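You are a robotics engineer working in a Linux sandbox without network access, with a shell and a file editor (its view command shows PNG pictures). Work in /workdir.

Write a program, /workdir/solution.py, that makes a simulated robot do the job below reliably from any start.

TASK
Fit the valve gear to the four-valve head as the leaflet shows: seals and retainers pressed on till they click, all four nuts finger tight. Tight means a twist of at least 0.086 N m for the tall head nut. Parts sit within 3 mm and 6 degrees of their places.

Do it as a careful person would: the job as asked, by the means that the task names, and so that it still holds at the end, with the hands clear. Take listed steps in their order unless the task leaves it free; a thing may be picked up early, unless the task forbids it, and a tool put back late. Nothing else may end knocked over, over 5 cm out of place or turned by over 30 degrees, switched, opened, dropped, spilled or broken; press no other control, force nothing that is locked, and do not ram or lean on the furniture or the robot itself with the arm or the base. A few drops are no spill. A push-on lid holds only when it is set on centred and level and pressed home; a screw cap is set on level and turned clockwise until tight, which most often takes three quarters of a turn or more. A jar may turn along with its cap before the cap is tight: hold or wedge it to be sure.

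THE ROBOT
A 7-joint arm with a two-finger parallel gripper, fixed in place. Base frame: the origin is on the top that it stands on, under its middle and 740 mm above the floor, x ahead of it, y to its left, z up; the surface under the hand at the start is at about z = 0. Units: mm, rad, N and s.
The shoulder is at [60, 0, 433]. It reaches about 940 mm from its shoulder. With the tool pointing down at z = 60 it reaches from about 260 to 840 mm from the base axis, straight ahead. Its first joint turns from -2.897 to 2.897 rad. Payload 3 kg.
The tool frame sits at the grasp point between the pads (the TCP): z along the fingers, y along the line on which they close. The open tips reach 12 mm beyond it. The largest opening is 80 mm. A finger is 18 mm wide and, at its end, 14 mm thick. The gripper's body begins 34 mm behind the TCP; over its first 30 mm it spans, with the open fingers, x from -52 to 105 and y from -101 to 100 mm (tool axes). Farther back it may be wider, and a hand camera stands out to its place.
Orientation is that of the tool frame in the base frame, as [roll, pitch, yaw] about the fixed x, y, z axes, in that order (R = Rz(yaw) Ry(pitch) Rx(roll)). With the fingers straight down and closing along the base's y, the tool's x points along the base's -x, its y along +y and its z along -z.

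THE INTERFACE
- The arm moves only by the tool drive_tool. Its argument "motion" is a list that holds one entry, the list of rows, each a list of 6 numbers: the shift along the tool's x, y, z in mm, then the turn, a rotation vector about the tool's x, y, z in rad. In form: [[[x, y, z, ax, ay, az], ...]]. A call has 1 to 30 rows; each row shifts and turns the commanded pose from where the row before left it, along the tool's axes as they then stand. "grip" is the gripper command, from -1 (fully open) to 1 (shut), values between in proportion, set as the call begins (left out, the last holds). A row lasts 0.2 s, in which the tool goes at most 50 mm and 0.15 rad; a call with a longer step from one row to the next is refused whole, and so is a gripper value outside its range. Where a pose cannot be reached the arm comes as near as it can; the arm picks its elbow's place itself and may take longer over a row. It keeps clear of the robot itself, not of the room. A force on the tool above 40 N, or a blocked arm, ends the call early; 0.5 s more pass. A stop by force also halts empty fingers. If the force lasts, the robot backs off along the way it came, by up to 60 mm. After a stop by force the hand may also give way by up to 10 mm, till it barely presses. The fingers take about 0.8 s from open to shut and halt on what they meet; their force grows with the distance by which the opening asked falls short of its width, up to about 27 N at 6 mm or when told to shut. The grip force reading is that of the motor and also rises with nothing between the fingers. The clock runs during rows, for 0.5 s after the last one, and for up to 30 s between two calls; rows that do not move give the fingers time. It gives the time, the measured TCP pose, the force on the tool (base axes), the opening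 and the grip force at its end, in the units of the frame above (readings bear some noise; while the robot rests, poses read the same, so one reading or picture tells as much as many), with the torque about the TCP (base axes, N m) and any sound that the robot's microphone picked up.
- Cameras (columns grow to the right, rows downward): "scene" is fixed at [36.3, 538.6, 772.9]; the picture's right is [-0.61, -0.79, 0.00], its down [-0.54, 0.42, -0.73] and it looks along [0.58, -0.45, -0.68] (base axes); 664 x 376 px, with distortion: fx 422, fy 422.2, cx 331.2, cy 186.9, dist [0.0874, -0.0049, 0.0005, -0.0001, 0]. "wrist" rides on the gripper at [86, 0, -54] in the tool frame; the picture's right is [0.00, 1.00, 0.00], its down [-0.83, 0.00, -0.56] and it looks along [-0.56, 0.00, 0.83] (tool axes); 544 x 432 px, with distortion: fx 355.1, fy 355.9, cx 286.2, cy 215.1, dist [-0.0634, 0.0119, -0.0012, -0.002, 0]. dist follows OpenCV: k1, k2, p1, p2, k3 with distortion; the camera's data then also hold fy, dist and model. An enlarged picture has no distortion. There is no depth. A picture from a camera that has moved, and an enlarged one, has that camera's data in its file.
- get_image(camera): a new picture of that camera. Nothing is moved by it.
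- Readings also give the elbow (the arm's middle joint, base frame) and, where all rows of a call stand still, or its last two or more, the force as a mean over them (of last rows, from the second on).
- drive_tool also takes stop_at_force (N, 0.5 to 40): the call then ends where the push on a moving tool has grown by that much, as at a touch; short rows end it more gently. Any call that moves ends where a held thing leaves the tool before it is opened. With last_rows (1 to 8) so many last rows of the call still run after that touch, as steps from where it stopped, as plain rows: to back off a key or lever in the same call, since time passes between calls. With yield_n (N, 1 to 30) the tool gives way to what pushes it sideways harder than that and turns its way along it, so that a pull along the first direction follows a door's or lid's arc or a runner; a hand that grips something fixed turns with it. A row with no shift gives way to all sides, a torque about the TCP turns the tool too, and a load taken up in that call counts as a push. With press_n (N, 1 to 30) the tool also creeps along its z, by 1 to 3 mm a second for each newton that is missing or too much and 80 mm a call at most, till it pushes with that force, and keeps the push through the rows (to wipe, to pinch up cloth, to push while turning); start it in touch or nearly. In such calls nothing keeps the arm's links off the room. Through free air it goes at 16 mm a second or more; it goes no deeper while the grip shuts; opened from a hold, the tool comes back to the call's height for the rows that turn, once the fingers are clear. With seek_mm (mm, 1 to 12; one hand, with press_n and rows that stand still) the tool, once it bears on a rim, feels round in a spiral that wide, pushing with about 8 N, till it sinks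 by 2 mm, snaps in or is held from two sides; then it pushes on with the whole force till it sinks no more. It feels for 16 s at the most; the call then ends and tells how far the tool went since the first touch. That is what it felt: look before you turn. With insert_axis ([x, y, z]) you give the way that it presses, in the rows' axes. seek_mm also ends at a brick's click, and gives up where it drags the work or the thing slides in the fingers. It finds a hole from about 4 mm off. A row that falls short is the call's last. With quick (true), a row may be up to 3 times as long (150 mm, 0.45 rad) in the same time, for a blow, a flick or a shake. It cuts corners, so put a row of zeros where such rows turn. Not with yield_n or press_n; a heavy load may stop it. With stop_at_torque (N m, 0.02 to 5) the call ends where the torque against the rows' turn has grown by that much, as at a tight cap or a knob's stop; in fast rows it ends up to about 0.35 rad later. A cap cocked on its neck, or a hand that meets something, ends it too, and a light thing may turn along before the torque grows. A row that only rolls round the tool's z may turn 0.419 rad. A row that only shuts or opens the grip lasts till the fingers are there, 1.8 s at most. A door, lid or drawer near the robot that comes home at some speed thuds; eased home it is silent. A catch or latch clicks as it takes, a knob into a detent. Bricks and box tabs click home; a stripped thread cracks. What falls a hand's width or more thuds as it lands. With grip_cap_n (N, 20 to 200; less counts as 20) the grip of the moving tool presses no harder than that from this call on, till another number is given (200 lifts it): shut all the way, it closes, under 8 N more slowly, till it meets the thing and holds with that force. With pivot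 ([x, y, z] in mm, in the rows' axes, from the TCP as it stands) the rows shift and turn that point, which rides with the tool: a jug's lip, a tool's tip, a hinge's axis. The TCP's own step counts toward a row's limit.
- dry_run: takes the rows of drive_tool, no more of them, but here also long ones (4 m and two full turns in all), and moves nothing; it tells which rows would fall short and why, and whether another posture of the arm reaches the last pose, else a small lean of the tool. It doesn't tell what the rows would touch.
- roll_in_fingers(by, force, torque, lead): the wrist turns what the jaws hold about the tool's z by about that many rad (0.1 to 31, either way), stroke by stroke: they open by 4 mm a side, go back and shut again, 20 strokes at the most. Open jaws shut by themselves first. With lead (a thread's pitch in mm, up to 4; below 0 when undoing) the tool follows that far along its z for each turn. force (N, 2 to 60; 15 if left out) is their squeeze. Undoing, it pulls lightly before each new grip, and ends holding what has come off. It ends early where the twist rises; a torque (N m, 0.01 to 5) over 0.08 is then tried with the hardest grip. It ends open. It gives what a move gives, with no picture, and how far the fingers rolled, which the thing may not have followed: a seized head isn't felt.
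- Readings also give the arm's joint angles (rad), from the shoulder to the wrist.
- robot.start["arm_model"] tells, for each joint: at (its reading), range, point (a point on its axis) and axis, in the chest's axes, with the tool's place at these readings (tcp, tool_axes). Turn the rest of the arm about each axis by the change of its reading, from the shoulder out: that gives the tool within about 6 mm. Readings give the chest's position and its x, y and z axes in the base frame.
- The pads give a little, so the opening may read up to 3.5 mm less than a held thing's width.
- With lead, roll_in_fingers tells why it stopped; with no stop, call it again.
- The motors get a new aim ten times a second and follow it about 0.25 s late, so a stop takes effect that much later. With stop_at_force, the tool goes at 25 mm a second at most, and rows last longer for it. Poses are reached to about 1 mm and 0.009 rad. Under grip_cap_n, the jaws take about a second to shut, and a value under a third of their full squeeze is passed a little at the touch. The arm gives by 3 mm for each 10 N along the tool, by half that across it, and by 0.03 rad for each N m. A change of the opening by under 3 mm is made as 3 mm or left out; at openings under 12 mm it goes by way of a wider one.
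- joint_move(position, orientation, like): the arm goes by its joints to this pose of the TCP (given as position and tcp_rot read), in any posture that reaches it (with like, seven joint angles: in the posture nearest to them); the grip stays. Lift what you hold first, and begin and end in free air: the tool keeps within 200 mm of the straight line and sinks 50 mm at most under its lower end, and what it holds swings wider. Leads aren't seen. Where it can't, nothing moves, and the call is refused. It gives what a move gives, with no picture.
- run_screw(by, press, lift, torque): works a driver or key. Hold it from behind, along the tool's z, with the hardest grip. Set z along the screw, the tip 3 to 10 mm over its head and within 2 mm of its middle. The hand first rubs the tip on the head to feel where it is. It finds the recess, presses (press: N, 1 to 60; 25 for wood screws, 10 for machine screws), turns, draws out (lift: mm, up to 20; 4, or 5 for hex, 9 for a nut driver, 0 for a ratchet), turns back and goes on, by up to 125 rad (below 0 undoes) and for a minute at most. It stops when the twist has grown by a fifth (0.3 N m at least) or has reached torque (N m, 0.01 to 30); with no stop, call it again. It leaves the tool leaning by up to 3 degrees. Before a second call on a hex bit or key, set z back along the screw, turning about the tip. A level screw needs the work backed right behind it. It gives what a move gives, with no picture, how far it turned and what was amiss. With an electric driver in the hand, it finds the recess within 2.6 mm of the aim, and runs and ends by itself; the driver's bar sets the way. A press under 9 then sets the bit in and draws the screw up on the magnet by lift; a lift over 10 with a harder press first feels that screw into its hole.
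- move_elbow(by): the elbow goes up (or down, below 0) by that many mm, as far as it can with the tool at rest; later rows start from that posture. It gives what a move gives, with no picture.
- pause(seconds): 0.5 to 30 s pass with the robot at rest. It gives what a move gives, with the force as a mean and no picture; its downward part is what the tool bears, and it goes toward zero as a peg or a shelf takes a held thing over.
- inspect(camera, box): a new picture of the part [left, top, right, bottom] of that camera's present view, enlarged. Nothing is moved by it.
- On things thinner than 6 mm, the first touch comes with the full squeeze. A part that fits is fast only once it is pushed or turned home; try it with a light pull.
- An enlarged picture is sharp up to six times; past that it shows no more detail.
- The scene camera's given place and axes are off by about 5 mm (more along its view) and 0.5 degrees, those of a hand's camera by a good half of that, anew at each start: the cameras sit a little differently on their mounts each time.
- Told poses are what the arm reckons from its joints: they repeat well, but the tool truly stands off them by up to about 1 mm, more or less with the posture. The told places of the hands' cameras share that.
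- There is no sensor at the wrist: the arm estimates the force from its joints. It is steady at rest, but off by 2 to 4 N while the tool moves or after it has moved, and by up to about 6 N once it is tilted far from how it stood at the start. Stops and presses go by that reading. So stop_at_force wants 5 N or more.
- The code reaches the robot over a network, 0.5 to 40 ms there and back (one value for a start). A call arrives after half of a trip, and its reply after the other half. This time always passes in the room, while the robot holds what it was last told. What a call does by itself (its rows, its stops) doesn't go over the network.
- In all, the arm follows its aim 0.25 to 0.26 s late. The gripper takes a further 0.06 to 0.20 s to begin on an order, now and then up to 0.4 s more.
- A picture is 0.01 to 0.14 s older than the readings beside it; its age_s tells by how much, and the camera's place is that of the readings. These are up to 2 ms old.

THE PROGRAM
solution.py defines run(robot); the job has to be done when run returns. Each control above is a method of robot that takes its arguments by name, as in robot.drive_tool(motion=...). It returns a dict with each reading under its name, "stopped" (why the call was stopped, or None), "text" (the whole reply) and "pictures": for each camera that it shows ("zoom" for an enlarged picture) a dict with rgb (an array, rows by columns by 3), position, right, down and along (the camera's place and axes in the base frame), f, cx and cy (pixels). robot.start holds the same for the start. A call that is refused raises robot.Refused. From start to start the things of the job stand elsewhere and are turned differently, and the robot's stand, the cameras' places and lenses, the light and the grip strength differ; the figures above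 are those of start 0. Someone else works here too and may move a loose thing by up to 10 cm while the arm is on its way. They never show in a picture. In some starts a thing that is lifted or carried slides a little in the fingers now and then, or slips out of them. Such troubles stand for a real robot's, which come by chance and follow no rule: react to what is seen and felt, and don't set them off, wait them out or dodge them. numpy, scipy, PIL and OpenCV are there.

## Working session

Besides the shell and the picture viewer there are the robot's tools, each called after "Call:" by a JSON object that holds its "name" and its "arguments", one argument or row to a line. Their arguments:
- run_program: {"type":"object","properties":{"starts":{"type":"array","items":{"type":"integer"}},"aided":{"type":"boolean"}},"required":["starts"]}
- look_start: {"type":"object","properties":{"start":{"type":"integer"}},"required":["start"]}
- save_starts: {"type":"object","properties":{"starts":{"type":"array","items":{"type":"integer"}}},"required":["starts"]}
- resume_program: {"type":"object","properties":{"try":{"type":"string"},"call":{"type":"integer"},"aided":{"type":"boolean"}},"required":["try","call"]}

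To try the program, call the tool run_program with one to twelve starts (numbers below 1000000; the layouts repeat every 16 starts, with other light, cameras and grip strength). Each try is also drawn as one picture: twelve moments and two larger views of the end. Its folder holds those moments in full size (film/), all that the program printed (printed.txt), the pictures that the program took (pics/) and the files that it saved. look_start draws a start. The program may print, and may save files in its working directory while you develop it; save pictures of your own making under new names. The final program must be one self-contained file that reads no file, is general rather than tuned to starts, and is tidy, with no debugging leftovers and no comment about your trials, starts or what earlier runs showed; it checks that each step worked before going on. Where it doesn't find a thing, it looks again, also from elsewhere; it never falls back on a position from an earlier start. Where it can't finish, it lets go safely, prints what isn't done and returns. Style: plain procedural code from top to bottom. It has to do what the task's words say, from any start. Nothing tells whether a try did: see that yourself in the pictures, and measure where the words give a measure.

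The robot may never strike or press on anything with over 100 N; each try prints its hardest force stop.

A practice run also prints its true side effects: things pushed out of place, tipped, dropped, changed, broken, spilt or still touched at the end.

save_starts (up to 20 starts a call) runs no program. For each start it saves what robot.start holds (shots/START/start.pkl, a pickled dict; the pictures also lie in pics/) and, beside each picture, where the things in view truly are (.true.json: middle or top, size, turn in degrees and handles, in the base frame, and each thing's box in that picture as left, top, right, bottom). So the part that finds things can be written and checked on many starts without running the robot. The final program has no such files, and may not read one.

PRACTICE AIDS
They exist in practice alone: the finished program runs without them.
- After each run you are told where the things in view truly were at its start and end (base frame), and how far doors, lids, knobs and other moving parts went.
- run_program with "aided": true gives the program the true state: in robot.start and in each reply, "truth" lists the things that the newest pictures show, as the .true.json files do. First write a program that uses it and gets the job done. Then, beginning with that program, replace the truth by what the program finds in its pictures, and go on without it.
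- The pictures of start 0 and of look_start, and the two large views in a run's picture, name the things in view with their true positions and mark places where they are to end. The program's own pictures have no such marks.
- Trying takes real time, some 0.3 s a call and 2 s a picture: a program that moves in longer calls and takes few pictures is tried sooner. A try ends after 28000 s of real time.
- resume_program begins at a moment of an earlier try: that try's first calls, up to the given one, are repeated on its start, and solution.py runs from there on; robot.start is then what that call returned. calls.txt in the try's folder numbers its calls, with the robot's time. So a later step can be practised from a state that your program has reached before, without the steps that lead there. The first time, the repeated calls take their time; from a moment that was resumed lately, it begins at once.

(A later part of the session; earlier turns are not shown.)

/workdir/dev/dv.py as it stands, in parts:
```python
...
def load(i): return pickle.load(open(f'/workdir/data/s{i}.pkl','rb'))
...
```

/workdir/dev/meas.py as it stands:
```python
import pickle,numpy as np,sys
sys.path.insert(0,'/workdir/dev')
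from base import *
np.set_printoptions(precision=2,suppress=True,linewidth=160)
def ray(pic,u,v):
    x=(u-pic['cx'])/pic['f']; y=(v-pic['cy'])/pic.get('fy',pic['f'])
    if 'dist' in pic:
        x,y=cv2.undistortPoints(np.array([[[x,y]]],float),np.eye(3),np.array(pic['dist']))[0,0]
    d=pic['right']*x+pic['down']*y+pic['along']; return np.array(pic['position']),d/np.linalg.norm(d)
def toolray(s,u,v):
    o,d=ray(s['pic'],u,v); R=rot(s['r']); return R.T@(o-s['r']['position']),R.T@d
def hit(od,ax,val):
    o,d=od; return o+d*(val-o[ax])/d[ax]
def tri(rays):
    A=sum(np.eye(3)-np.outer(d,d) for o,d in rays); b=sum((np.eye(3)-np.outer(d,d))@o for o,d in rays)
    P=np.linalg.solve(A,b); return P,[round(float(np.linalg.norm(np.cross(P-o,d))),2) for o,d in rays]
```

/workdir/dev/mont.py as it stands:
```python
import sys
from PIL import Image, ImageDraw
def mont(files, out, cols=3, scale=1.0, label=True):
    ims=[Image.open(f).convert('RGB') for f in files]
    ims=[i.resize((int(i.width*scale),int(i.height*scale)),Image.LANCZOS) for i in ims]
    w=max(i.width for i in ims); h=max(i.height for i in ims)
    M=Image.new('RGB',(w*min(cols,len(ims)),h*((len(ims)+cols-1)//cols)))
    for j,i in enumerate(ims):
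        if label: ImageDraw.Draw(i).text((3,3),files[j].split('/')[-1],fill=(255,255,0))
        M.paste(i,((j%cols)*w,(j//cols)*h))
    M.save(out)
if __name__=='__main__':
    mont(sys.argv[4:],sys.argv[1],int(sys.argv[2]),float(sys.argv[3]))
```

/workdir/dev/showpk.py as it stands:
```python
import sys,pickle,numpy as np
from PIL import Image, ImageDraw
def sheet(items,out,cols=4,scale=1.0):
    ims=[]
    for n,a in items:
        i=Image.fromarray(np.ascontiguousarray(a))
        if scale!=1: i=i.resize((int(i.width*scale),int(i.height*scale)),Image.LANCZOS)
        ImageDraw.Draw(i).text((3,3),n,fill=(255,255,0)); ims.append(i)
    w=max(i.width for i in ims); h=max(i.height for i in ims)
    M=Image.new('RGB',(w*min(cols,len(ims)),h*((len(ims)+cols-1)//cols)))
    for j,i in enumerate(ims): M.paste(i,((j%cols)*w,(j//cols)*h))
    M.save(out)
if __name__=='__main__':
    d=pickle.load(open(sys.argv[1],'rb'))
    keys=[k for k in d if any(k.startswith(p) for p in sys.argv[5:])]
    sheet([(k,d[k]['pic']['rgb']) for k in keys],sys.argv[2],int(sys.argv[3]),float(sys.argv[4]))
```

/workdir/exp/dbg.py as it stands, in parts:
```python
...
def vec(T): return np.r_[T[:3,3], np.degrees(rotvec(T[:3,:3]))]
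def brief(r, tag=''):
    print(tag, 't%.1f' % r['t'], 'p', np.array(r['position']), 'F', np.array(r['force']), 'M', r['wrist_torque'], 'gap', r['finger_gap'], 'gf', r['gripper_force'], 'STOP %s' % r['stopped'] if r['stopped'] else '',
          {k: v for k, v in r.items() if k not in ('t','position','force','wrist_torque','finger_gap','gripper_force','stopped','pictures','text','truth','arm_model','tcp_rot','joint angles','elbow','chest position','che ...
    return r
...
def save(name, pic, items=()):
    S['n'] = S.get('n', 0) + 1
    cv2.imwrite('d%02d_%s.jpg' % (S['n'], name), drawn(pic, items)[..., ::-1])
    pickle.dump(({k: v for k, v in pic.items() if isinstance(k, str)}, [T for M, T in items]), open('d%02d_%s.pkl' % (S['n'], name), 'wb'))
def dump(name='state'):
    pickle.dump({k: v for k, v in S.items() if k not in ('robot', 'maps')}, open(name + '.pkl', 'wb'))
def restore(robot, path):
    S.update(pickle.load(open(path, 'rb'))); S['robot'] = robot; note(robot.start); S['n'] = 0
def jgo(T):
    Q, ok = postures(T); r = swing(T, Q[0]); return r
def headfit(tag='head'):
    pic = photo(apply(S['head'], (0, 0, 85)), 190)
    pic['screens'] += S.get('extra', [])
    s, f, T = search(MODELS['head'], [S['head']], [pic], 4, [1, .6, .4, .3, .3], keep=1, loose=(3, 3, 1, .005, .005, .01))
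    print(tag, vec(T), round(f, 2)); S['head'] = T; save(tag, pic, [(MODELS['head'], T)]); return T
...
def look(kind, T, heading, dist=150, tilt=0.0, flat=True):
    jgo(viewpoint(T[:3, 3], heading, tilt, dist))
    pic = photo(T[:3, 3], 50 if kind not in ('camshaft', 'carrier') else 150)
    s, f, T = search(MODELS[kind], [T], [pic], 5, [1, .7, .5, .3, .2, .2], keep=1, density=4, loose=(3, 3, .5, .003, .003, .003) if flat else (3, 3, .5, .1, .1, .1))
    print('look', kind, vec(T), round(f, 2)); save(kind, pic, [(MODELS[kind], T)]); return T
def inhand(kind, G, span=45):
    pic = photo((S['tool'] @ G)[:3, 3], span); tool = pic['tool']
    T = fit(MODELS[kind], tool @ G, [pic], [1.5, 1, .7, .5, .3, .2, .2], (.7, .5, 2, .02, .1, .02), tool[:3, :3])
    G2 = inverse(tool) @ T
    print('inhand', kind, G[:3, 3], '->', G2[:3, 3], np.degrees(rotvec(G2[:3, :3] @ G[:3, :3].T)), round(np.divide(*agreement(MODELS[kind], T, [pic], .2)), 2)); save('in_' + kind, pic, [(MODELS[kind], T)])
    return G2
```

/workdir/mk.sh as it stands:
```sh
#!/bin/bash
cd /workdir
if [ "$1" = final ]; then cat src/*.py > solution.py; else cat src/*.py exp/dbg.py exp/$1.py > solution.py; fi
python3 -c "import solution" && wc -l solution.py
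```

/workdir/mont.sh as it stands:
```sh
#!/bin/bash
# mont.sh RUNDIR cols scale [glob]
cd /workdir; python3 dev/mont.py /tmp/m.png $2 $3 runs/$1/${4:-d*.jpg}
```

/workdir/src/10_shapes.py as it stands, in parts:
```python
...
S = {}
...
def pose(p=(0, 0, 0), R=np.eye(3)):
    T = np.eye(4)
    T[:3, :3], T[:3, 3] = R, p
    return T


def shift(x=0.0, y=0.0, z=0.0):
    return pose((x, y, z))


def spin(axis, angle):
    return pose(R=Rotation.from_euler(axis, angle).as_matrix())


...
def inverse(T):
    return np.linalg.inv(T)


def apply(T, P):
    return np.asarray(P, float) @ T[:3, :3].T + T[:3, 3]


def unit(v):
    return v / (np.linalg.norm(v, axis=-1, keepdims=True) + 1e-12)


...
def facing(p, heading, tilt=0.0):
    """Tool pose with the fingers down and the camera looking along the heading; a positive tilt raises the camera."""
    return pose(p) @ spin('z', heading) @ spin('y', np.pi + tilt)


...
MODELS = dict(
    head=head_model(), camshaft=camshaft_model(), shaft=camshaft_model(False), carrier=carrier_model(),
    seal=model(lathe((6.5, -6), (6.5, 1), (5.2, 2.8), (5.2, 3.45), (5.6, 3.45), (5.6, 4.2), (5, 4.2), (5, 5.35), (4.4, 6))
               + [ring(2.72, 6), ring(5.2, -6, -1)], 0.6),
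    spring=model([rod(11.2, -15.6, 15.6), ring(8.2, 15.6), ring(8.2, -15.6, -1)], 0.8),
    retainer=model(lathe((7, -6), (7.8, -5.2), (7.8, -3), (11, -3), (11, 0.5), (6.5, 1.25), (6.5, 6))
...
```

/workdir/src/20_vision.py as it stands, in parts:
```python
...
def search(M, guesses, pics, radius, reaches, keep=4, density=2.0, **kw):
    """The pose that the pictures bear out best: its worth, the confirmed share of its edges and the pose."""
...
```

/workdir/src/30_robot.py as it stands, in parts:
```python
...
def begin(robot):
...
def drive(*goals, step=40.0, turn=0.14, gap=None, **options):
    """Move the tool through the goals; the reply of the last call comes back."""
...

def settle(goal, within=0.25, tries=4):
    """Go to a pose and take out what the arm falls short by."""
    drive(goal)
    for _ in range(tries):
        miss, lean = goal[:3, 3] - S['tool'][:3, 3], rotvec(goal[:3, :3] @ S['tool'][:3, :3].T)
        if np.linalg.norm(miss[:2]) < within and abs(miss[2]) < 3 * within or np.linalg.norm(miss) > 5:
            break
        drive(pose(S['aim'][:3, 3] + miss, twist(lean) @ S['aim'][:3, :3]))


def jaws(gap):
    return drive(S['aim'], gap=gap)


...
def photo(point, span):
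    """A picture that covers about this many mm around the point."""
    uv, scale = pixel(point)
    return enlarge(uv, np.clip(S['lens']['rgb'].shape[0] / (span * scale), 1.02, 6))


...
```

View /tmp/m.png

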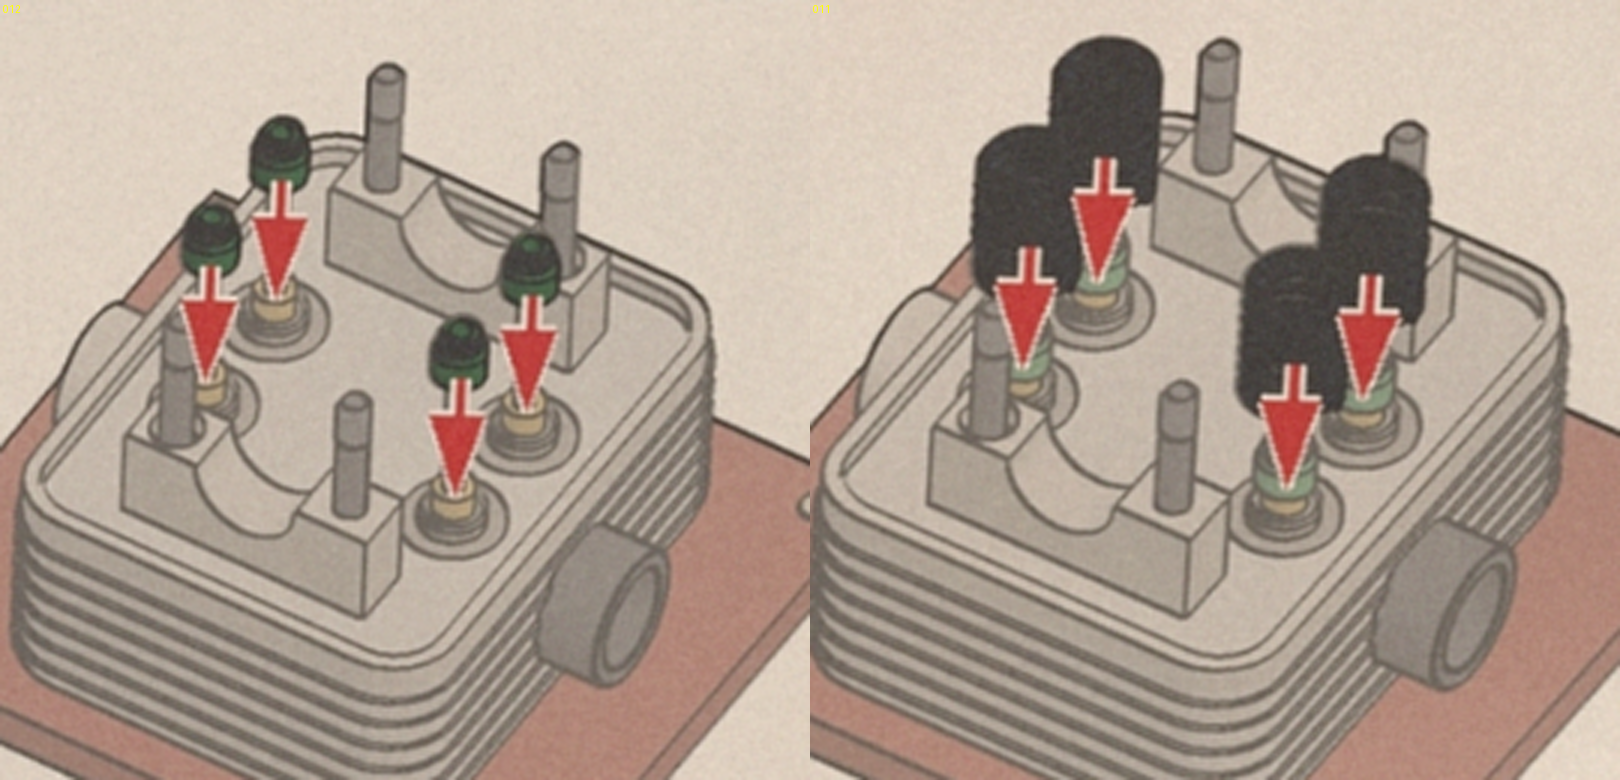

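```bash
cd /workdir
cat > exp/e2.py <<'E'
def run(robot):
    begin(robot)
    for P,h in (((507,-5,200),np.pi/2),((420,300,200),0.3)):
        A = facing(P, h); jgo(A); drive(shift(z=10)@A, A)
        for ax in (0, 1):
            out = []
            for d in [0.25]*10 + [-0.25]*14 + [0.25]*4:
                v = np.zeros(3); v[ax] = d
                drive(pose(v) @ S['aim']); out.append(np.r_[(S['aim']-A)[ax,3], (S['tool']-A)[:3,3]])
            print('axis', ax); print(np.array(out).T)
        rng = np.random.default_rng(1)
        for k in range(4):
            B = pose(rng.normal(size=3)*20) @ A; drive(B); e=[(S['tool']-B)[:3,3]]
            for z in range(1,7):
                drive(shift(z=-4*z) @ B, step=4); e.append((S['tool']-S['aim'])[:3,3])
            print('descent'); print(np.array(e).T)
E
./mk.sh e2
```

```text
604 solution.py
```

Call:
{"name": "run_program", "arguments": {
  "starts": [0]
}}

```text
start 0: the program ran to its end; ended at 129 s after 172 calls; force stops 0; side effects: none; picture: runs/010_start0/film.png
truly, at the start (base frame, mm): valve spring middle [702.0, 180.0, 17.0], turned -33.0 degrees; valve spring middle [625.0, -116.0, 29.0], turned -119.0 degrees; valve spring middle [875.0, -5.0, 29.0], turned 36.0 degrees; valve spring middle [555.0, 153.0, 29.0], turned -93.0 degrees; camshaft middle [404.0, 48.0, 32.0], turned 172.0 degrees; hollow dowel middle [240.0, 52.0, 20.0], turned -64.0 degrees; hollow dowel middle [471.0, 123.0, 20.0], turned 87.0 degrees; rocker carrier middle [275.0, -40.0, 32.0], turned 180.0 degrees; stem seal middle [436.0, 132.0, 18.0], turned -91.0 degrees; spring retainer middle [783.0, -74.0, 18.0], turned 55.0 degrees; stem seal middle [567.0, -108.0, 18.0], turned 160.0 degrees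; spring retainer middle [737.0, -110.0, 18.0], turned 154.0 degrees; stem seal middle [877.0, -96.0, 18.0], turned -39.0 degrees; spring retainer middle [507.0, -115.0, 18.0], turned 158.0 degrees; stem seal middle [832.0, -115.0, 18.0], turned -5.0 degrees; spring retainer middle [796.0, 48.0, 18.0], turned -61.0 degrees
truly, at the end (base frame, mm): valve spring middle [555.0, 153.0, 29.0], turned -93.0 degrees; camshaft middle [404.0, 48.0, 32.0], turned 172.0 degrees; hollow dowel middle [240.0, 52.0, 20.0], turned -64.0 degrees; hollow dowel middle [471.0, 123.0, 20.0], turned 87.0 degrees; rocker carrier middle [275.0, -40.0, 32.0], turned 180.0 degrees; stem seal middle [436.0, 132.0, 18.0], turned -91.0 degrees; spring retainer middle [507.0, -115.0, 18.0], turned 158.0 degrees; tall head nut middle [516.0, 149.0, 19.0], turned -157.0 degrees; tall head nut middle [337.0, 154.0, 19.0], turned -137.0 degrees; tall head nut middle [345.0, -71.0, 19.0], turned -87.0 degrees; tall head nut middle [202.0, 80.0, 19.0], turned -139.0 degrees; four-valve head middle [540.0, 10.0, 67.0], turned -180.0 degrees; valve gear parts board middle [540.0, 20.0, 13.0], turned -180.0 degrees
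-0.01]
 [ 0.87  0.77  0.67  0.77  0.67  0.57  0.47]
 [ 0.19 -0.21  0.19  0.29  0.09 -0.61  0.29]]
descent
[[-0.34 -0.14 -0.34 -0.54 -0.14 -0.24  0.16]
 [ 0.69  0.49  0.69  0.39  0.39  0.69  0.59]
 [-0.23  0.37 -0.43  0.27 -0.23 -0.63 -0.33]]
descent
[[-0.16  0.24  0.14  0.14 -0.26 -0.06 -0.36]
 [ 0.78  0.78  0.68  0.78  0.18  0.58  0.38]
 [ 0.41  0.71 -0.09 -0.09  0.11  0.41  0.01]]
descent
[[-0.18  0.02  0.02 -0.78  0.22 -0.08  0.12]
 [ 0.13  0.23  0.13  0.43  0.13  0.53  0.43]
 [ 0.17  0.27  0.17 -0.53 -0.23 -0.33  0.17]]
axis 0
[[ 0.25  0.5   0.75  1.    1.25  1.5   1.75  2.    2.25  2.5   2.25  2.    1.75  1.5   1.25  1.    0.75  0.5   0.25  0.   -0.25 -0.5  -0.75 -1.   -0.75 -0.5  -0.25
   0.  ]
 [-0.2   0.5   0.5   0.5   0.5   1.3   1.9   1.9   1.9   1.9   1.9   1.9   1.9   1.9   0.9   1.    1.    0.6   0.7  -0.4  -0.3  -0.4  -0.4  -0.4  -0.4  -0.4  -0.4
  -0.4 ]
 [ 0.   -0.6  -0.6  -0.6  -0.6   0.5  -0.3  -0.3  -0.3  -0.3  -0.3  -0.3  -0.3  -0.3   0.2   0.2   0.2  -0.2  -0.4   0.1   0.1   0.1   0.1   0.1   0.1   0.1   0.1
   0.1 ]
 [ 0.    0.   -0.1   0.    0.   -0.3  -0.4  -0.4  -0.4  -0.4  -0.4  -0.4  -0.4  -0.4  -0.3  -0.2  -0.2  -0.3  -0.3  -0.5  -0.4  -0.4  -0.4  -0.4  -0.4  -0.4  -0.4
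  -0.4 ]]
axis 1
[[ 0.25  0.5   0.75  1.    1.25  1.5   1.75  2.    2.25  2.5   2.25  2.    1.75  1.5   1.25  1.    0.75  0.5   0.25  0.   -0.25 -0.5  -0.75 -1.   -0.75 -0.5  -0.25
   0.  ]
 [-0.4  -0.4   0.4   0.3   0.3   0.3   0.3   0.9   0.8   0.    0.    0.    0.    0.9   0.4   0.4   0.4  -0.2  -0.2  -0.2  -0.2   0.6  -0.1  -0.1  -0.1  -0.1  -0.1
   0.8 ]
 [ 0.1   0.1   0.8   0.8   0.8   0.8   0.8   1.7   1.6   2.4   2.3   2.3   2.3   1.8   1.3   1.3   1.3   0.2   0.2   0.2   0.2  -0.3  -1.   -0.9  -0.9  -0.9  -0.9
   0.  ]
 [-0.4  -0.4  -0.6  -0.6  -0.6  -0.6  -0.6  -0.6  -0.6   0.6   0.5   0.5   0.5   0.6   0.4   0.3   0.4  -0.2  -0.2  -0.2  -0.2   0.3  -0.1  -0.3  -0.3  -0.2  -0.3
  -0.1 ]]
descent
[[ 0.09 -0.21 -0.11  0.09  0.09 -0.11 -0.01]
 [ 0.37  0.17  0.27  0.47  0.27  0.37  0.17]
 [ 0.39 -0.01 -0.01 -0.31 -0.61 -0.31  0.59]]
descent
[[ 0.06  0.16  0.36  0.56  0.46  0.06  0.36]
 [-0.41 -0.31 -0.21 -0.31 -0.21  0.09  0.39]
 [ 0.27  0.37  0.07 -0.23  0.27  0.77 -0.03]]
descent
[[-0.16 -0.16 -0.16 -0.36 -0.06 -0.06 -0.16]
 [-0.22  0.48  0.58  0.48  0.48  0.48  0.48]
 [ 0.11 -0.29  0.01  0.41  0.01 -0.29  0.61]]
descent
[[-0.18 -0.28  0.02  0.32  0.22  0.52  0.42]
 [-0.47 -0.57 -0.37 -0.07 -0.07  0.23  0.03]
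 [ 0.77 -0.13 -0.03  0.07  0.47  0.17  0.37]]
```

```bash
cd /workdir && cat runs/010_start0/printed.txt | tr -s ' '
```

```text
axis 0
[[ 0.25 0.5 0.75 1. 1.25 1.5 1.75 2. 2.25 2.5 2.25 2. 1.75 1.5 1.25 1. 0.75 0.5 0.25 0. -0.25 -0.5 -0.75 -1. -0.75 -0.5 -0.25
 0. ]
 [-0.6 0.2 0.2 0.2 0.2 0.2 1.2 1.2 1.2 1.2 1.2 1.2 1.2 1.2 1.2 1.2 0.6 0.7 0.7 -0.1 -0.2 -0.2 -0.2 -0.2 -0.2 -0.2 -0.2
 -0.2 ]
 [-0.1 0.1 0. 0. 0. 0. 0. 0. 0. 0. 0. 0. 0. 0. 0. 0. 0.3 0.2 0.3 0.1 0.1 0.1 0.1 0.1 0.1 0.1 0.1
 0.1 ]
 [-0.1 -0.1 0. 0. 0. 0. 0.1 0.1 0.1 0.1 0.1 0.1 0.1 0.1 0.1 0.1 -0.2 -0.2 -0.2 0. -0.1 -0.1 -0.1 -0.1 -0.1 -0.1 -0.1
 -0.1 ]]
axis 1
[[ 0.25 0.5 0.75 1. 1.25 1.5 1.75 2. 2.25 2.5 2.25 2. 1.75 1.5 1.25 1. 0.75 0.5 0.25 0. -0.25 -0.5 -0.75 -1. -0.75 -0.5 -0.25
 0. ]
 [-0.2 -0.2 -0.2 -0.2 0.5 -0.2 -0.3 -0.3 0.3 0.3 0.3 0.3 0.3 -0.2 -0.2 -0.2 -0.2 -0.2 -0.2 -0.1 -0.1 -0.1 -0.1 -0.1 -0.1 -0.1 -0.1
 -0.1 ]
 [ 0.1 0.2 0.1 0.1 1. 1.8 1.7 1.7 2.2 2.1 2.1 2.1 2.1 1.6 1.7 1.7 1.7 1.7 1.7 0.1 0.2 0.2 0.2 0.2 0.2 0.2 0.2
 0.2 ]
 [-0.1 -0.1 -0.1 -0.1 -0.2 -0.2 -0.2 -0.2 -0.5 -0.5 -0.5 -0.5 -0.5 -0.2 -0.2 -0.2 -0.2 -0.2 -0.2 -0.4 -0.4 -0.4 -0.4 -0.4 -0.4 -0.4 -0.4
 -0.4 ]]
descent
[[-0.11 -0.01 -0.31 -0.21 -0.21 0.09 -0.01]
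 [ 0.87 0.77 0.67 0.77 0.67 0.57 0.47]
 [ 0.19 -0.21 0.19 0.29 0.09 -0.61 0.29]]
descent
[[-0.34 -0.14 -0.34 -0.54 -0.14 -0.24 0.16]
 [ 0.69 0.49 0.69 0.39 0.39 0.69 0.59]
 [-0.23 0.37 -0.43 0.27 -0.23 -0.63 -0.33]]
descent
[[-0.16 0.24 0.14 0.14 -0.26 -0.06 -0.36]
 [ 0.78 0.78 0.68 0.78 0.18 0.58 0.38]
 [ 0.41 0.71 -0.09 -0.09 0.11 0.41 0.01]]
descent
[[-0.18 0.02 0.02 -0.78 0.22 -0.08 0.12]
 [ 0.13 0.23 0.13 0.43 0.13 0.53 0.43]
 [ 0.17 0.27 0.17 -0.53 -0.23 -0.33 0.17]]
axis 0
[[ 0.25 0.5 0.75 1. 1.25 1.5 1.75 2. 2.25 2.5 2.25 2. 1.75 1.5 1.25 1. 0.75 0.5 0.25 0. -0.25 -0.5 -0.75 -1. -0.75 -0.5 -0.25
 0. ]
 [-0.2 0.5 0.5 0.5 0.5 1.3 1.9 1.9 1.9 1.9 1.9 1.9 1.9 1.9 0.9 1. 1. 0.6 0.7 -0.4 -0.3 -0.4 -0.4 -0.4 -0.4 -0.4 -0.4
 -0.4 ]
 [ 0. -0.6 -0.6 -0.6 -0.6 0.5 -0.3 -0.3 -0.3 -0.3 -0.3 -0.3 -0.3 -0.3 0.2 0.2 0.2 -0.2 -0.4 0.1 0.1 0.1 0.1 0.1 0.1 0.1 0.1
 0.1 ]
 [ 0. 0. -0.1 0. 0. -0.3 -0.4 -0.4 -0.4 -0.4 -0.4 -0.4 -0.4 -0.4 -0.3 -0.2 -0.2 -0.3 -0.3 -0.5 -0.4 -0.4 -0.4 -0.4 -0.4 -0.4 -0.4
 -0.4 ]]
axis 1
[[ 0.25 0.5 0.75 1. 1.25 1.5 1.75 2. 2.25 2.5 2.25 2. 1.75 1.5 1.25 1. 0.75 0.5 0.25 0. -0.25 -0.5 -0.75 -1. -0.75 -0.5 -0.25
 0. ]
 [-0.4 -0.4 0.4 0.3 0.3 0.3 0.3 0.9 0.8 0. 0. 0. 0. 0.9 0.4 0.4 0.4 -0.2 -0.2 -0.2 -0.2 0.6 -0.1 -0.1 -0.1 -0.1 -0.1
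 0.8 ]
 [ 0.1 0.1 0.8 0.8 0.8 0.8 0.8 1.7 1.6 2.4 2.3 2.3 2.3 1.8 1.3 1.3 1.3 0.2 0.2 0.2 0.2 -0.3 -1. -0.9 -0.9 -0.9 -0.9
 0. ]
 [-0.4 -0.4 -0.6 -0.6 -0.6 -0.6 -0.6 -0.6 -0.6 0.6 0.5 0.5 0.5 0.6 0.4 0.3 0.4 -0.2 -0.2 -0.2 -0.2 0.3 -0.1 -0.3 -0.3 -0.2 -0.3
 -0.1 ]]
descent
[[ 0.09 -0.21 -0.11 0.09 0.09 -0.11 -0.01]
 [ 0.37 0.17 0.27 0.47 0.27 0.37 0.17]
 [ 0.39 -0.01 -0.01 -0.31 -0.61 -0.31 0.59]]
descent
[[ 0.06 0.16 0.36 0.56 0.46 0.06 0.36]
 [-0.41 -0.31 -0.21 -0.31 -0.21 0.09 0.39]
 [ 0.27 0.37 0.07 -0.23 0.27 0.77 -0.03]]
descent
[[-0.16 -0.16 -0.16 -0.36 -0.06 -0.06 -0.16]
 [-0.22 0.48 0.58 0.48 0.48 0.48 0.48]
 [ 0.11 -0.29 0.01 0.41 0.01 -0.29 0.61]]
descent
[[-0.18 -0.28 0.02 0.32 0.22 0.52 0.42]
 [-0.47 -0.57 -0.37 -0.07 -0.07 0.23 0.03]
 [ 0.77 -0.13 -0.03 0.07 0.47 0.17 0.37]]
```

```bash
cd /workdir && python3 - <<'E'
s=open('src/30_robot.py').read()
a=s.index('def settle('); b=s.index('def jaws(')
s=s[:a]+'''def settle(goal, within=0.35, tries=4, **options):
    """Go to a pose. The joints stick, so a level miss is taken out by a short nudge past the goal."""
    reply = drive(goal, **options)
    for k in range(tries):
        miss = (goal[:3, 3] - S['tool'][:3, 3]) * (1, 1, 0)
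        if reply['stopped'] or not within < np.linalg.norm(miss) < 3:
            break
        nudge = pose(unit(miss) * (0.5 + 0.15 * k)) @ goal
        reply = drive(nudge, nudge, goal)
    return reply


'''+s[b:]
open('src/30_robot.py','w').write(s)
E
cat >> exp/dbg.py <<'E'
def grab(kind, T, heading, tips, width, ask=0, tilt=0.0, at=None, lift=30):
    """tips: height of the finger tips over the part's origin"""
    p = T[:3, 3] if at is None else apply(T, at)
    grasp = facing(p + (0, 0, tips + 12), heading, tilt)
    drive(shift(z=60) @ grasp, gap=width + 10); settle(shift(z=0) @ grasp, step=15)
    print('miss', vec(inverse(grasp) @ S['tool']))
    G = inverse(S['tool']) @ T
    brief(jaws(ask), 'shut'); brief(drive(shift(z=lift) @ grasp, step=15), 'lift')
    return G
def over(G, at, z, heading):
    R = facing((0, 0, 0), heading)[:3, :3]
    return pose(apply(S['head'], (*at, z)) - R @ G[:3, 3], R)
def creep(G, at, zs, heading, force=25):
    for z in zs:
        r = brief(drive(over(G, at, z, heading), step=3, stop_at_force=force), 'z%.1f' % z); print('    at', apply(inverse(S['head']), (S['tool'] @ G)[:3, 3]))
        if r['stopped']: break
def high(z=200):
    drive(pose((*S['aim'][:2, 3], z), S['aim'][:3, :3]))
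E
cat > exp/e3.py <<'E'
def run(robot):
    restore(robot, '/workdir/runs/009_start0/state.pkl'); high(220); h = np.pi / 2; at = (33, 15)
    T = look('spring', pose((555, 153, 29.7)), -np.pi / 2, 200)
    G = grab('spring', T, -np.pi / 2, 3, 23); G[1, 3] = 0; G = inhand('spring', G, 60)
    high(190); jgo(over(G, at, 160, h)); headfit()
    settle(over(G, at, 130, h)); print('miss', vec(inverse(S['aim']) @ S['tool']))
    creep(G, at, (110, 100, 92, 88, 86, 84, 83, 82, 81), h, 10)
    brief(jaws(29), 'open'); high(170)
    save('after', photo(apply(S['head'], (33, 15, 85)), 70), [(MODELS['spring'], S['head'] @ shift(33, 15, 83))])
    high(220)
    T = look('retainer', pose((796, 48, 18.7)), 0, 200)
    G = grab('retainer', T, 0, -3.5, 22); G[1, 3] = 0; G = inhand('retainer', G)
    high(190); jgo(over(G, at, 150, h)); headfit(); G = inhand('retainer', G)
    settle(over(G, at, 119, h)); print('miss', vec(inverse(S['aim']) @ S['tool']))
    creep(G, at, (114, 111, 108, 106, 104, 103, 102, 101, 100, 98, 96, 94), h, 25)
    G = inhand('retainer', G)
    brief(jaws(28), 'open'); high(170)
    save('after', photo(apply(S['head'], (33, 15, 100)), 60), [(MODELS['retainer'], S['head'] @ shift(33, 15, 103))])
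    high(220); dump('ret')
    T = look('camshaft', pose((402.7, 43.8, 33.6)) @ spin('z', np.radians(172)) @ spin('x', .03), -np.pi / 2, 240, flat=False)
    hd = np.arctan2(T[1, 1], T[0, 1])
    for nm, at, tips, w in (('mid', (0, 0, 0), -5, 26), ('gear', (0, -60.5, 0), -7, 38)):
        G = grab('camshaft', T, hd, tips, w, at=at, lift=20)
        for k in range(2):
            pic = photo((S['tool'] @ G)[:3, 3], 130); tool = pic['tool']
            s, f, T2 = search(MODELS['camshaft'], [tool @ G @ pose(at) @ spin('x', a) @ pose(-np.array(at)) for a in (0, -.05, -.1, -.15, -.2)], [pic], 2, [1.5, 1, .7, .5, .3], keep=5, loose=(2, 2, 2, .2, .2, .2))
            print(nm, 'inhand', vec(inverse(tool @ G) @ T2), round(f, 2)); save(nm, pic, [(MODELS['camshaft'], T2)])
            brief(robot.pause(seconds=3), 'wait')
        brief(drive(shift(z=-20) @ S['aim'], step=5)); jaws(w + 8); high(150)
        T = look('camshaft', T, -np.pi / 2, 240, flat=False)
    dump()
E
./mk.sh e3; tail -3 runs/009_start0/calls.txt
```

```text
639 solution.py
40 34.2 s drive_tool
41 35.1 s drive_tool
42 35.1 s inspect
```

Call:
{"name": "resume_program", "arguments": {
  "try": "009_start0",
  "call": 42
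}}

```text
start 0: the program ran to its end; ended at 140 s after 90 calls; force stops 2, the hardest at 47 N; side effects: none; picture: runs/011_start0/film.png
truly, at the start (base frame, mm): valve spring middle [702.0, 180.0, 17.0], turned -33.0 degrees; valve spring middle [625.0, -116.0, 29.0], turned -119.0 degrees; valve spring middle [875.0, -5.0, 29.0], turned 36.0 degrees; valve spring middle [555.0, 153.0, 29.0], turned -93.0 degrees; camshaft middle [404.0, 48.0, 32.0], turned 172.0 degrees; hollow dowel middle [240.0, 52.0, 20.0], turned -64.0 degrees; hollow dowel middle [471.0, 123.0, 20.0], turned 87.0 degrees; rocker carrier middle [275.0, -40.0, 32.0], turned 180.0 degrees; stem seal middle [436.0, 132.0, 18.0], turned -91.0 degrees; spring retainer middle [783.0, -74.0, 18.0], turned 55.0 degrees; stem seal middle [567.0, -108.0, 18.0], turned 160.0 degrees; spring retainer middle [737.0, -110.0, 18.0], turned 154.0 degrees; stem seal middle [877.0, -96.0, 18.0], turned -39.0 degrees; spring retainer middle [507.0, -115.0, 18.0], turned 158.0 degrees; stem seal middle [832.0, -115.0, 18.0], turned -5.0 degrees; spring retainer middle [796.0, 48.0, 18.0], turned -61.0 degrees
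truly, at the end (base frame, mm): valve spring middle [702.0, 180.0, 17.0], turned -33.0 degrees; valve spring middle [625.0, -116.0, 29.0], turned -119.0 degrees; valve spring middle [875.0, -5.0, 29.0], turned 36.0 degrees; valve spring middle [507.0, -4.0, 84.0], turned 79.0 degrees; camshaft middle [403.0, 48.0, 32.0], turned 177.0 degrees; hollow dowel middle [240.0, 52.0, 20.0], turned -64.0 degrees; hollow dowel middle [471.0, 123.0, 20.0], turned 87.0 degrees; rocker carrier middle [275.0, -40.0, 32.0], turned 180.0 degrees; stem seal middle [507.0, -5.0, 83.0], turned -4.0 degrees; spring retainer middle [783.0, -74.0, 18.0], turned 55.0 degrees; spring retainer middle [737.0, -110.0, 18.0], turned 154.0 degrees; stem seal middle [877.0, -96.0, 18.0], turned -39.0 degrees; stem seal middle [832.0, -115.0, 18.0], turned -5.0 degrees; spring retainer middle [837.0, 89.0, 18.0], turned -60.0 degrees; tall head nut middle [516.0, 149.0, 19.0], turned -157.0 degrees; tall head nut middle [337.0, 154.0, 19.0], turned -137.0 degrees
topped in row 1': 'the force on the tool passed its limit at 47 N (the readings are from after the stop); the commanded pose is now the measured one'}
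    at [ 32.9   14.49 114.09]
inhand retainer [-0.09  0.02  8.71] -> [-0.05  0.02  8.98] [-0.02  0.9   0.  ] 0.29
open t99.0 p [507.   -3.7 123.1] F [-0.5  0.4  1.3] M [-0.15, 0.08, -0.03] gap 28.1 gf 0.1  {'mean force': [-0.7, 0.09, 1.77], 'stops so far': '1, the hardest at 47 N'}
look camshaft [402.61  43.46  33.22  -0.67   3.93 171.46] 0.69
miss [ 0.08  0.28 -0.28  0.21  0.11 -0.1 ]
shut t110.1 p [402.7  43.5  40.5] F [-1.6 -0.1  2. ] M [0.16, -0.15, -0.04] gap 23.2 gf 27.2  {'mean force': [-1.03, -0.55, 1.27], 'stops so far': '1, the hardest at 47 N'}
lift t111.0 p [402.2  43.3  60.8] F [-0.3 -0.2 -2.5] M [0.14, -0.12, 0.03] gap 23.2 gf 26.9  {'stops so far': '1, the hardest at 47 N'}
mid inhand [ 3.44 -1.27 -0.85  0.   -3.18  0.71] 0.45
wait t114.7 p [402.3  43.4  60.7] F [-0.3 -0.1 -2.4] M [0.14, -0.12, 0.02] gap 23.2 gf 26.4  {'mean force': [-0.3, -0.15, -2.43], 'stops so far': '1, the hardest at 47 N'}
mid inhand [ 3.46 -1.1  -0.96  0.16 -3.18  0.79] 0.45
wait t118.4 p [402.3  43.4  60.7] F [-0.2 -0.2 -2.5] M [0.15, -0.12, 0.01] gap 23.2 gf 27.3  {'mean force': [-0.3, -0.18, -2.44], 'stops so far': '1, the hardest at 47 N'}
 t119.7 p [403.   43.8  40.7] F [-0.6 -0.6 -3.2] M [0.1, 0.0, 0.11] gap 23.2 gf 27.1  {'stops so far': '1, the hardest at 47 N'}
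look camshaft [397.92  45.18  33.09   5.87   4.   171.99] 0.34
miss [ 0.57  0.03 -1.08 -0.21 -0.11  0.02]
shut t127.4 p [406.4 105.5  36.1] F [-0.5 -0.7  0.1] M [0.06, -0.01, 0.06] gap 34.9 gf 26.7  {'mean force': [-0.49, -0.38, 0.02], 'stops so far': '2, the hardest at 47 N'}
lift t128.3 p [405.7 103.3  54.4] F [-0.7 -2.7 -3.3] M [-0.16, 0.12, -0.11] gap 34.9 gf 26.6  {'stops so far': '2, the hardest at 47 N'}
gear inhand [ -2.01  -2.72 -12.81 -12.8   -4.79   0.56] 0.34
wait t131.9 p [405.8 103.3  54.5] F [-0.8 -2.6 -3.1] M [-0.19, 0.13, -0.11] gap 34.8 gf 27.3  {'mean force': [-0.79, -2.78, -3.21], 'stops so far': '2, the hardest at 47 N'}
gear inhand [-1.4  10.91 -0.32  0.3  -1.15  1.1 ] 0.35
wait t135.6 p [405.8 103.3  54.5] F [-0.8 -2.5 -3. ] M [-0.19, 0.12, -0.1] gap 34.8 gf 27.4  {'mean force': [-0.77, -2.63, -2.97], 'stops so far': '2, the hardest at 47 N'}
 t136.9 p [407.  104.6  36.4] F [0.7 0.2 1.5] M [0.25, -0.01, -0.04] gap 34.9 gf 27.1  {'stops so far': '2, the hardest at 47 N'}
look camshaft [400.43  43.99  32.94   6.07   3.48 173.99] 0.4
```

```bash
cd /workdir && sed -i "s/'chest position','chest axes',/'chest position','chest axes','stops so far','mean force',/" exp/dbg.py; head -45 runs/011_start0/printed.txt | cut -c1-260; ./mont.sh 011_start0 5 0.6
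```

```text
look spring [554.97 152.26  29.52  -0.04  -0.01   0.  ] 0.62
miss [ 0.14  0.23  0.02  0.15  0.17 -0.13]
shut t49.3 p [555.2 152.4  44.5] F [-0.3  1.5  0.8] M [-0.02, -0.1, -0.06] gap 22.3 gf 26.5  {'mean force': [-0.27, 1.47, 0.79]}
lift t50.2 p [554.4 152.4  74.6] F [-0.4  0.9 -0.7] M [0.06, 0.02, 0.05] gap 22.3 gf 26.8  
inhand spring [-0.18  0.   14.98] -> [-0.01  0.09 15.61] [-0.31  2.13 -0.04] 0.59
head [ 539.75   10.8     0.61    0.05   -0.16 -179.96] 0.71
miss [-0.19 -0.22 -0.27  0.09  0.23 -0.1 ]
z110.0 t59.5 p [506.9  -4.1 125.6] F [-1.7 -0.6 -1.1] M [0.16, -0.1, 0.01] gap 22.1 gf 27.0  
    at [ 32.9   15.1  109.37]
z100.0 t60.8 p [507.3  -4.1 116.3] F [-1.  -0.1  0.1] M [0.02, 0.02, 0.08] gap 22.1 gf 27.6  
    at [ 32.51  15.08 100.07]
z92.0 t62.0 p [506.9  -3.7 107.9] F [-0.8 -0.9 -3. ] M [0.1, -0.12, 0.02] gap 22.1 gf 27.3  
    at [32.91 14.67 91.67]
z88.0 t62.9 p [506.9  -3.6 103.7] F [-0.9  0.2 -1.1] M [0.05, -0.04, -0.04] gap 22.1 gf 27.1  
    at [32.91 14.56 87.48]
z86.0 t63.6 p [506.7  -3.8 101.8] F [ 0.   0.4 -1.2] M [0.09, 0.08, 0.06] gap 22.1 gf 26.9  
    at [33.11 14.76 85.57]
z84.0 t64.3 p [507.   -3.8 100. ] F [ 0.2  0.8 -1. ] M [-0.02, 0.1, 0.08] gap 22.1 gf 26.7  
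    at [32.81 14.75 83.77]
z83.0 t65.0 p [507.2  -3.8  99.6] F [-0.1  0.3  1.4] M [0.01, 0.06, 0.05] gap 22.1 gf 27.5  
    at [32.58 14.75 83.37]
z82.0 t65.8 p [507.3  -3.8  99.6] F [-2.1  0.4  6. ] M [0.0, 0.05, 0.04] gap 22.1 gf 26.8  
    at [32.51 14.75 83.37]
z81.0 t66.5 p [507.3  -3.8  99.5] F [-2.7  0.2  8.5] M [-0.02, 0.08, 0.05] gap 22.1 gf 27.3  
    at [32.51 14.75 83.27]
open t68.3 p [507.1  -3.8  99.5] F [ 0.6 -1.3  0.2] M [0.19, 0.13, 0.05] gap 28.9 gf 0.0  {'mean force': [0.56, -1.26, 0.29]}
look retainer [795.68  48.16  18.58  -0.    -0.    -0.  ] 0.87
miss [ 0.08  0.44 -0.12  0.09  0.11 -0.03]
shut t81.2 p [795.6  48.6  27.2] F [-1.   0.9  0.2] M [-0.17, -0.14, -0.16] gap 0.0 gf 21.0  {'mean force': [-0.98, 0.85, 0.12]}
lift t82.3 p [795.5  48.7  56.2] F [-1.3 -0.4 -1.1] M [0.16, 0.0, -0.03] gap 0.0 gf 20.8  
inhand retainer [-0.1   0.    8.62] -> [-0.09  0.02  8.69] [ 0.02 -0.07 -0.01] 0.27
head [539.96  10.63   0.4   -0.04   0.1  179.79] 0.7
inhand retainer [-0.09  0.02  8.69] -> [-0.09  0.02  8.71] [ 0.01  0.11 -0.01] 0.28
miss [-0.3  -0.02  0.41 -0.09 -0.11  0.01]
z114.0 t91.9 p [507.   -3.8 123.2] F [1.1 0.  0.2] M [0.04, 0.11, 0.07] gap 0.0 gf 21.5  
    at [ 32.9   14.58 114.09]
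z111.0 t92.6 p [507.   -3.8 123.2] F [-1.3  0.2  8.1] M [0.04, 0.14, 0.07] gap 0.0 gf 21.2  
    at [ 32.9   14.58 114.09]
z108.0 t93.3 p [507.   -3.8 123.2] F [-4.5  0.2 16.4] M [0.02, 0.19, 0.07] gap 0.0 gf 21.4  
    at [ 32.9   14.58 114.09]
z106.0 t94.1 p [507.   -3.8 123.2] F [-6.7  0.2 22.1] M [0.01, 0.22, 0.08] gap 0.0 gf 21.3  
    at [ 32.89  14.58 114.09]
z104.0 t94.8 p [507.   -3.7 123.2] F [-8.7  0.2 27.8] M [0.01, 0.24, 0.06] gap 0.0 gf 20.5  
    at [ 32.89  14.48 114.09]
z103.0 t95.5 p [507.   -3.7 123.1] F [-9.6  0.3 30.5] M [0.0, 0.25, 0.06] gap 0.0 gf 21.5  
```

View /tmp/m.png

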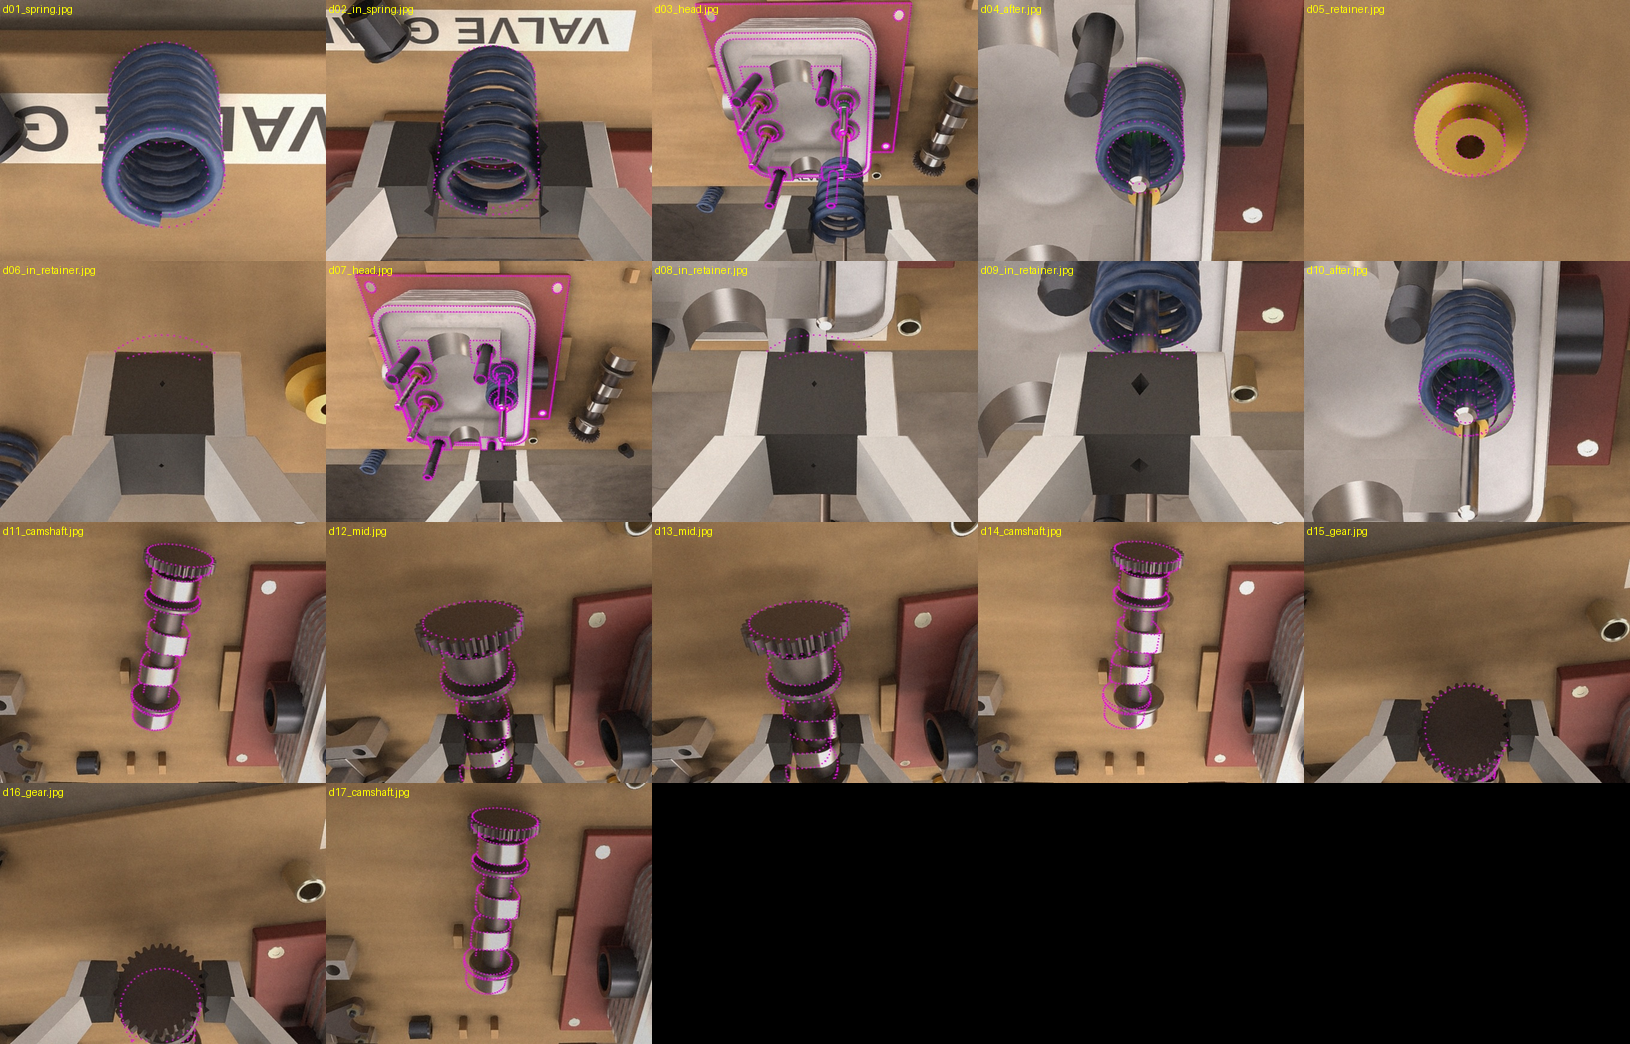

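```bash
cd /workdir/dev
python3 - <<'E'
from dv import *
it=[]
for i in (0,4,10,12):
    d=load(i)
    it.append(('%d'%i,cv2.resize(d['start']['pictures']['scene']['rgb'],(544,308))))
    for k in ('sv0','sv1','sv2'): it.append((k,d[k]['pic']['rgb']))
sheet(it,'/tmp/m.png',4,0.85)
E
```

```text
(no output)
```

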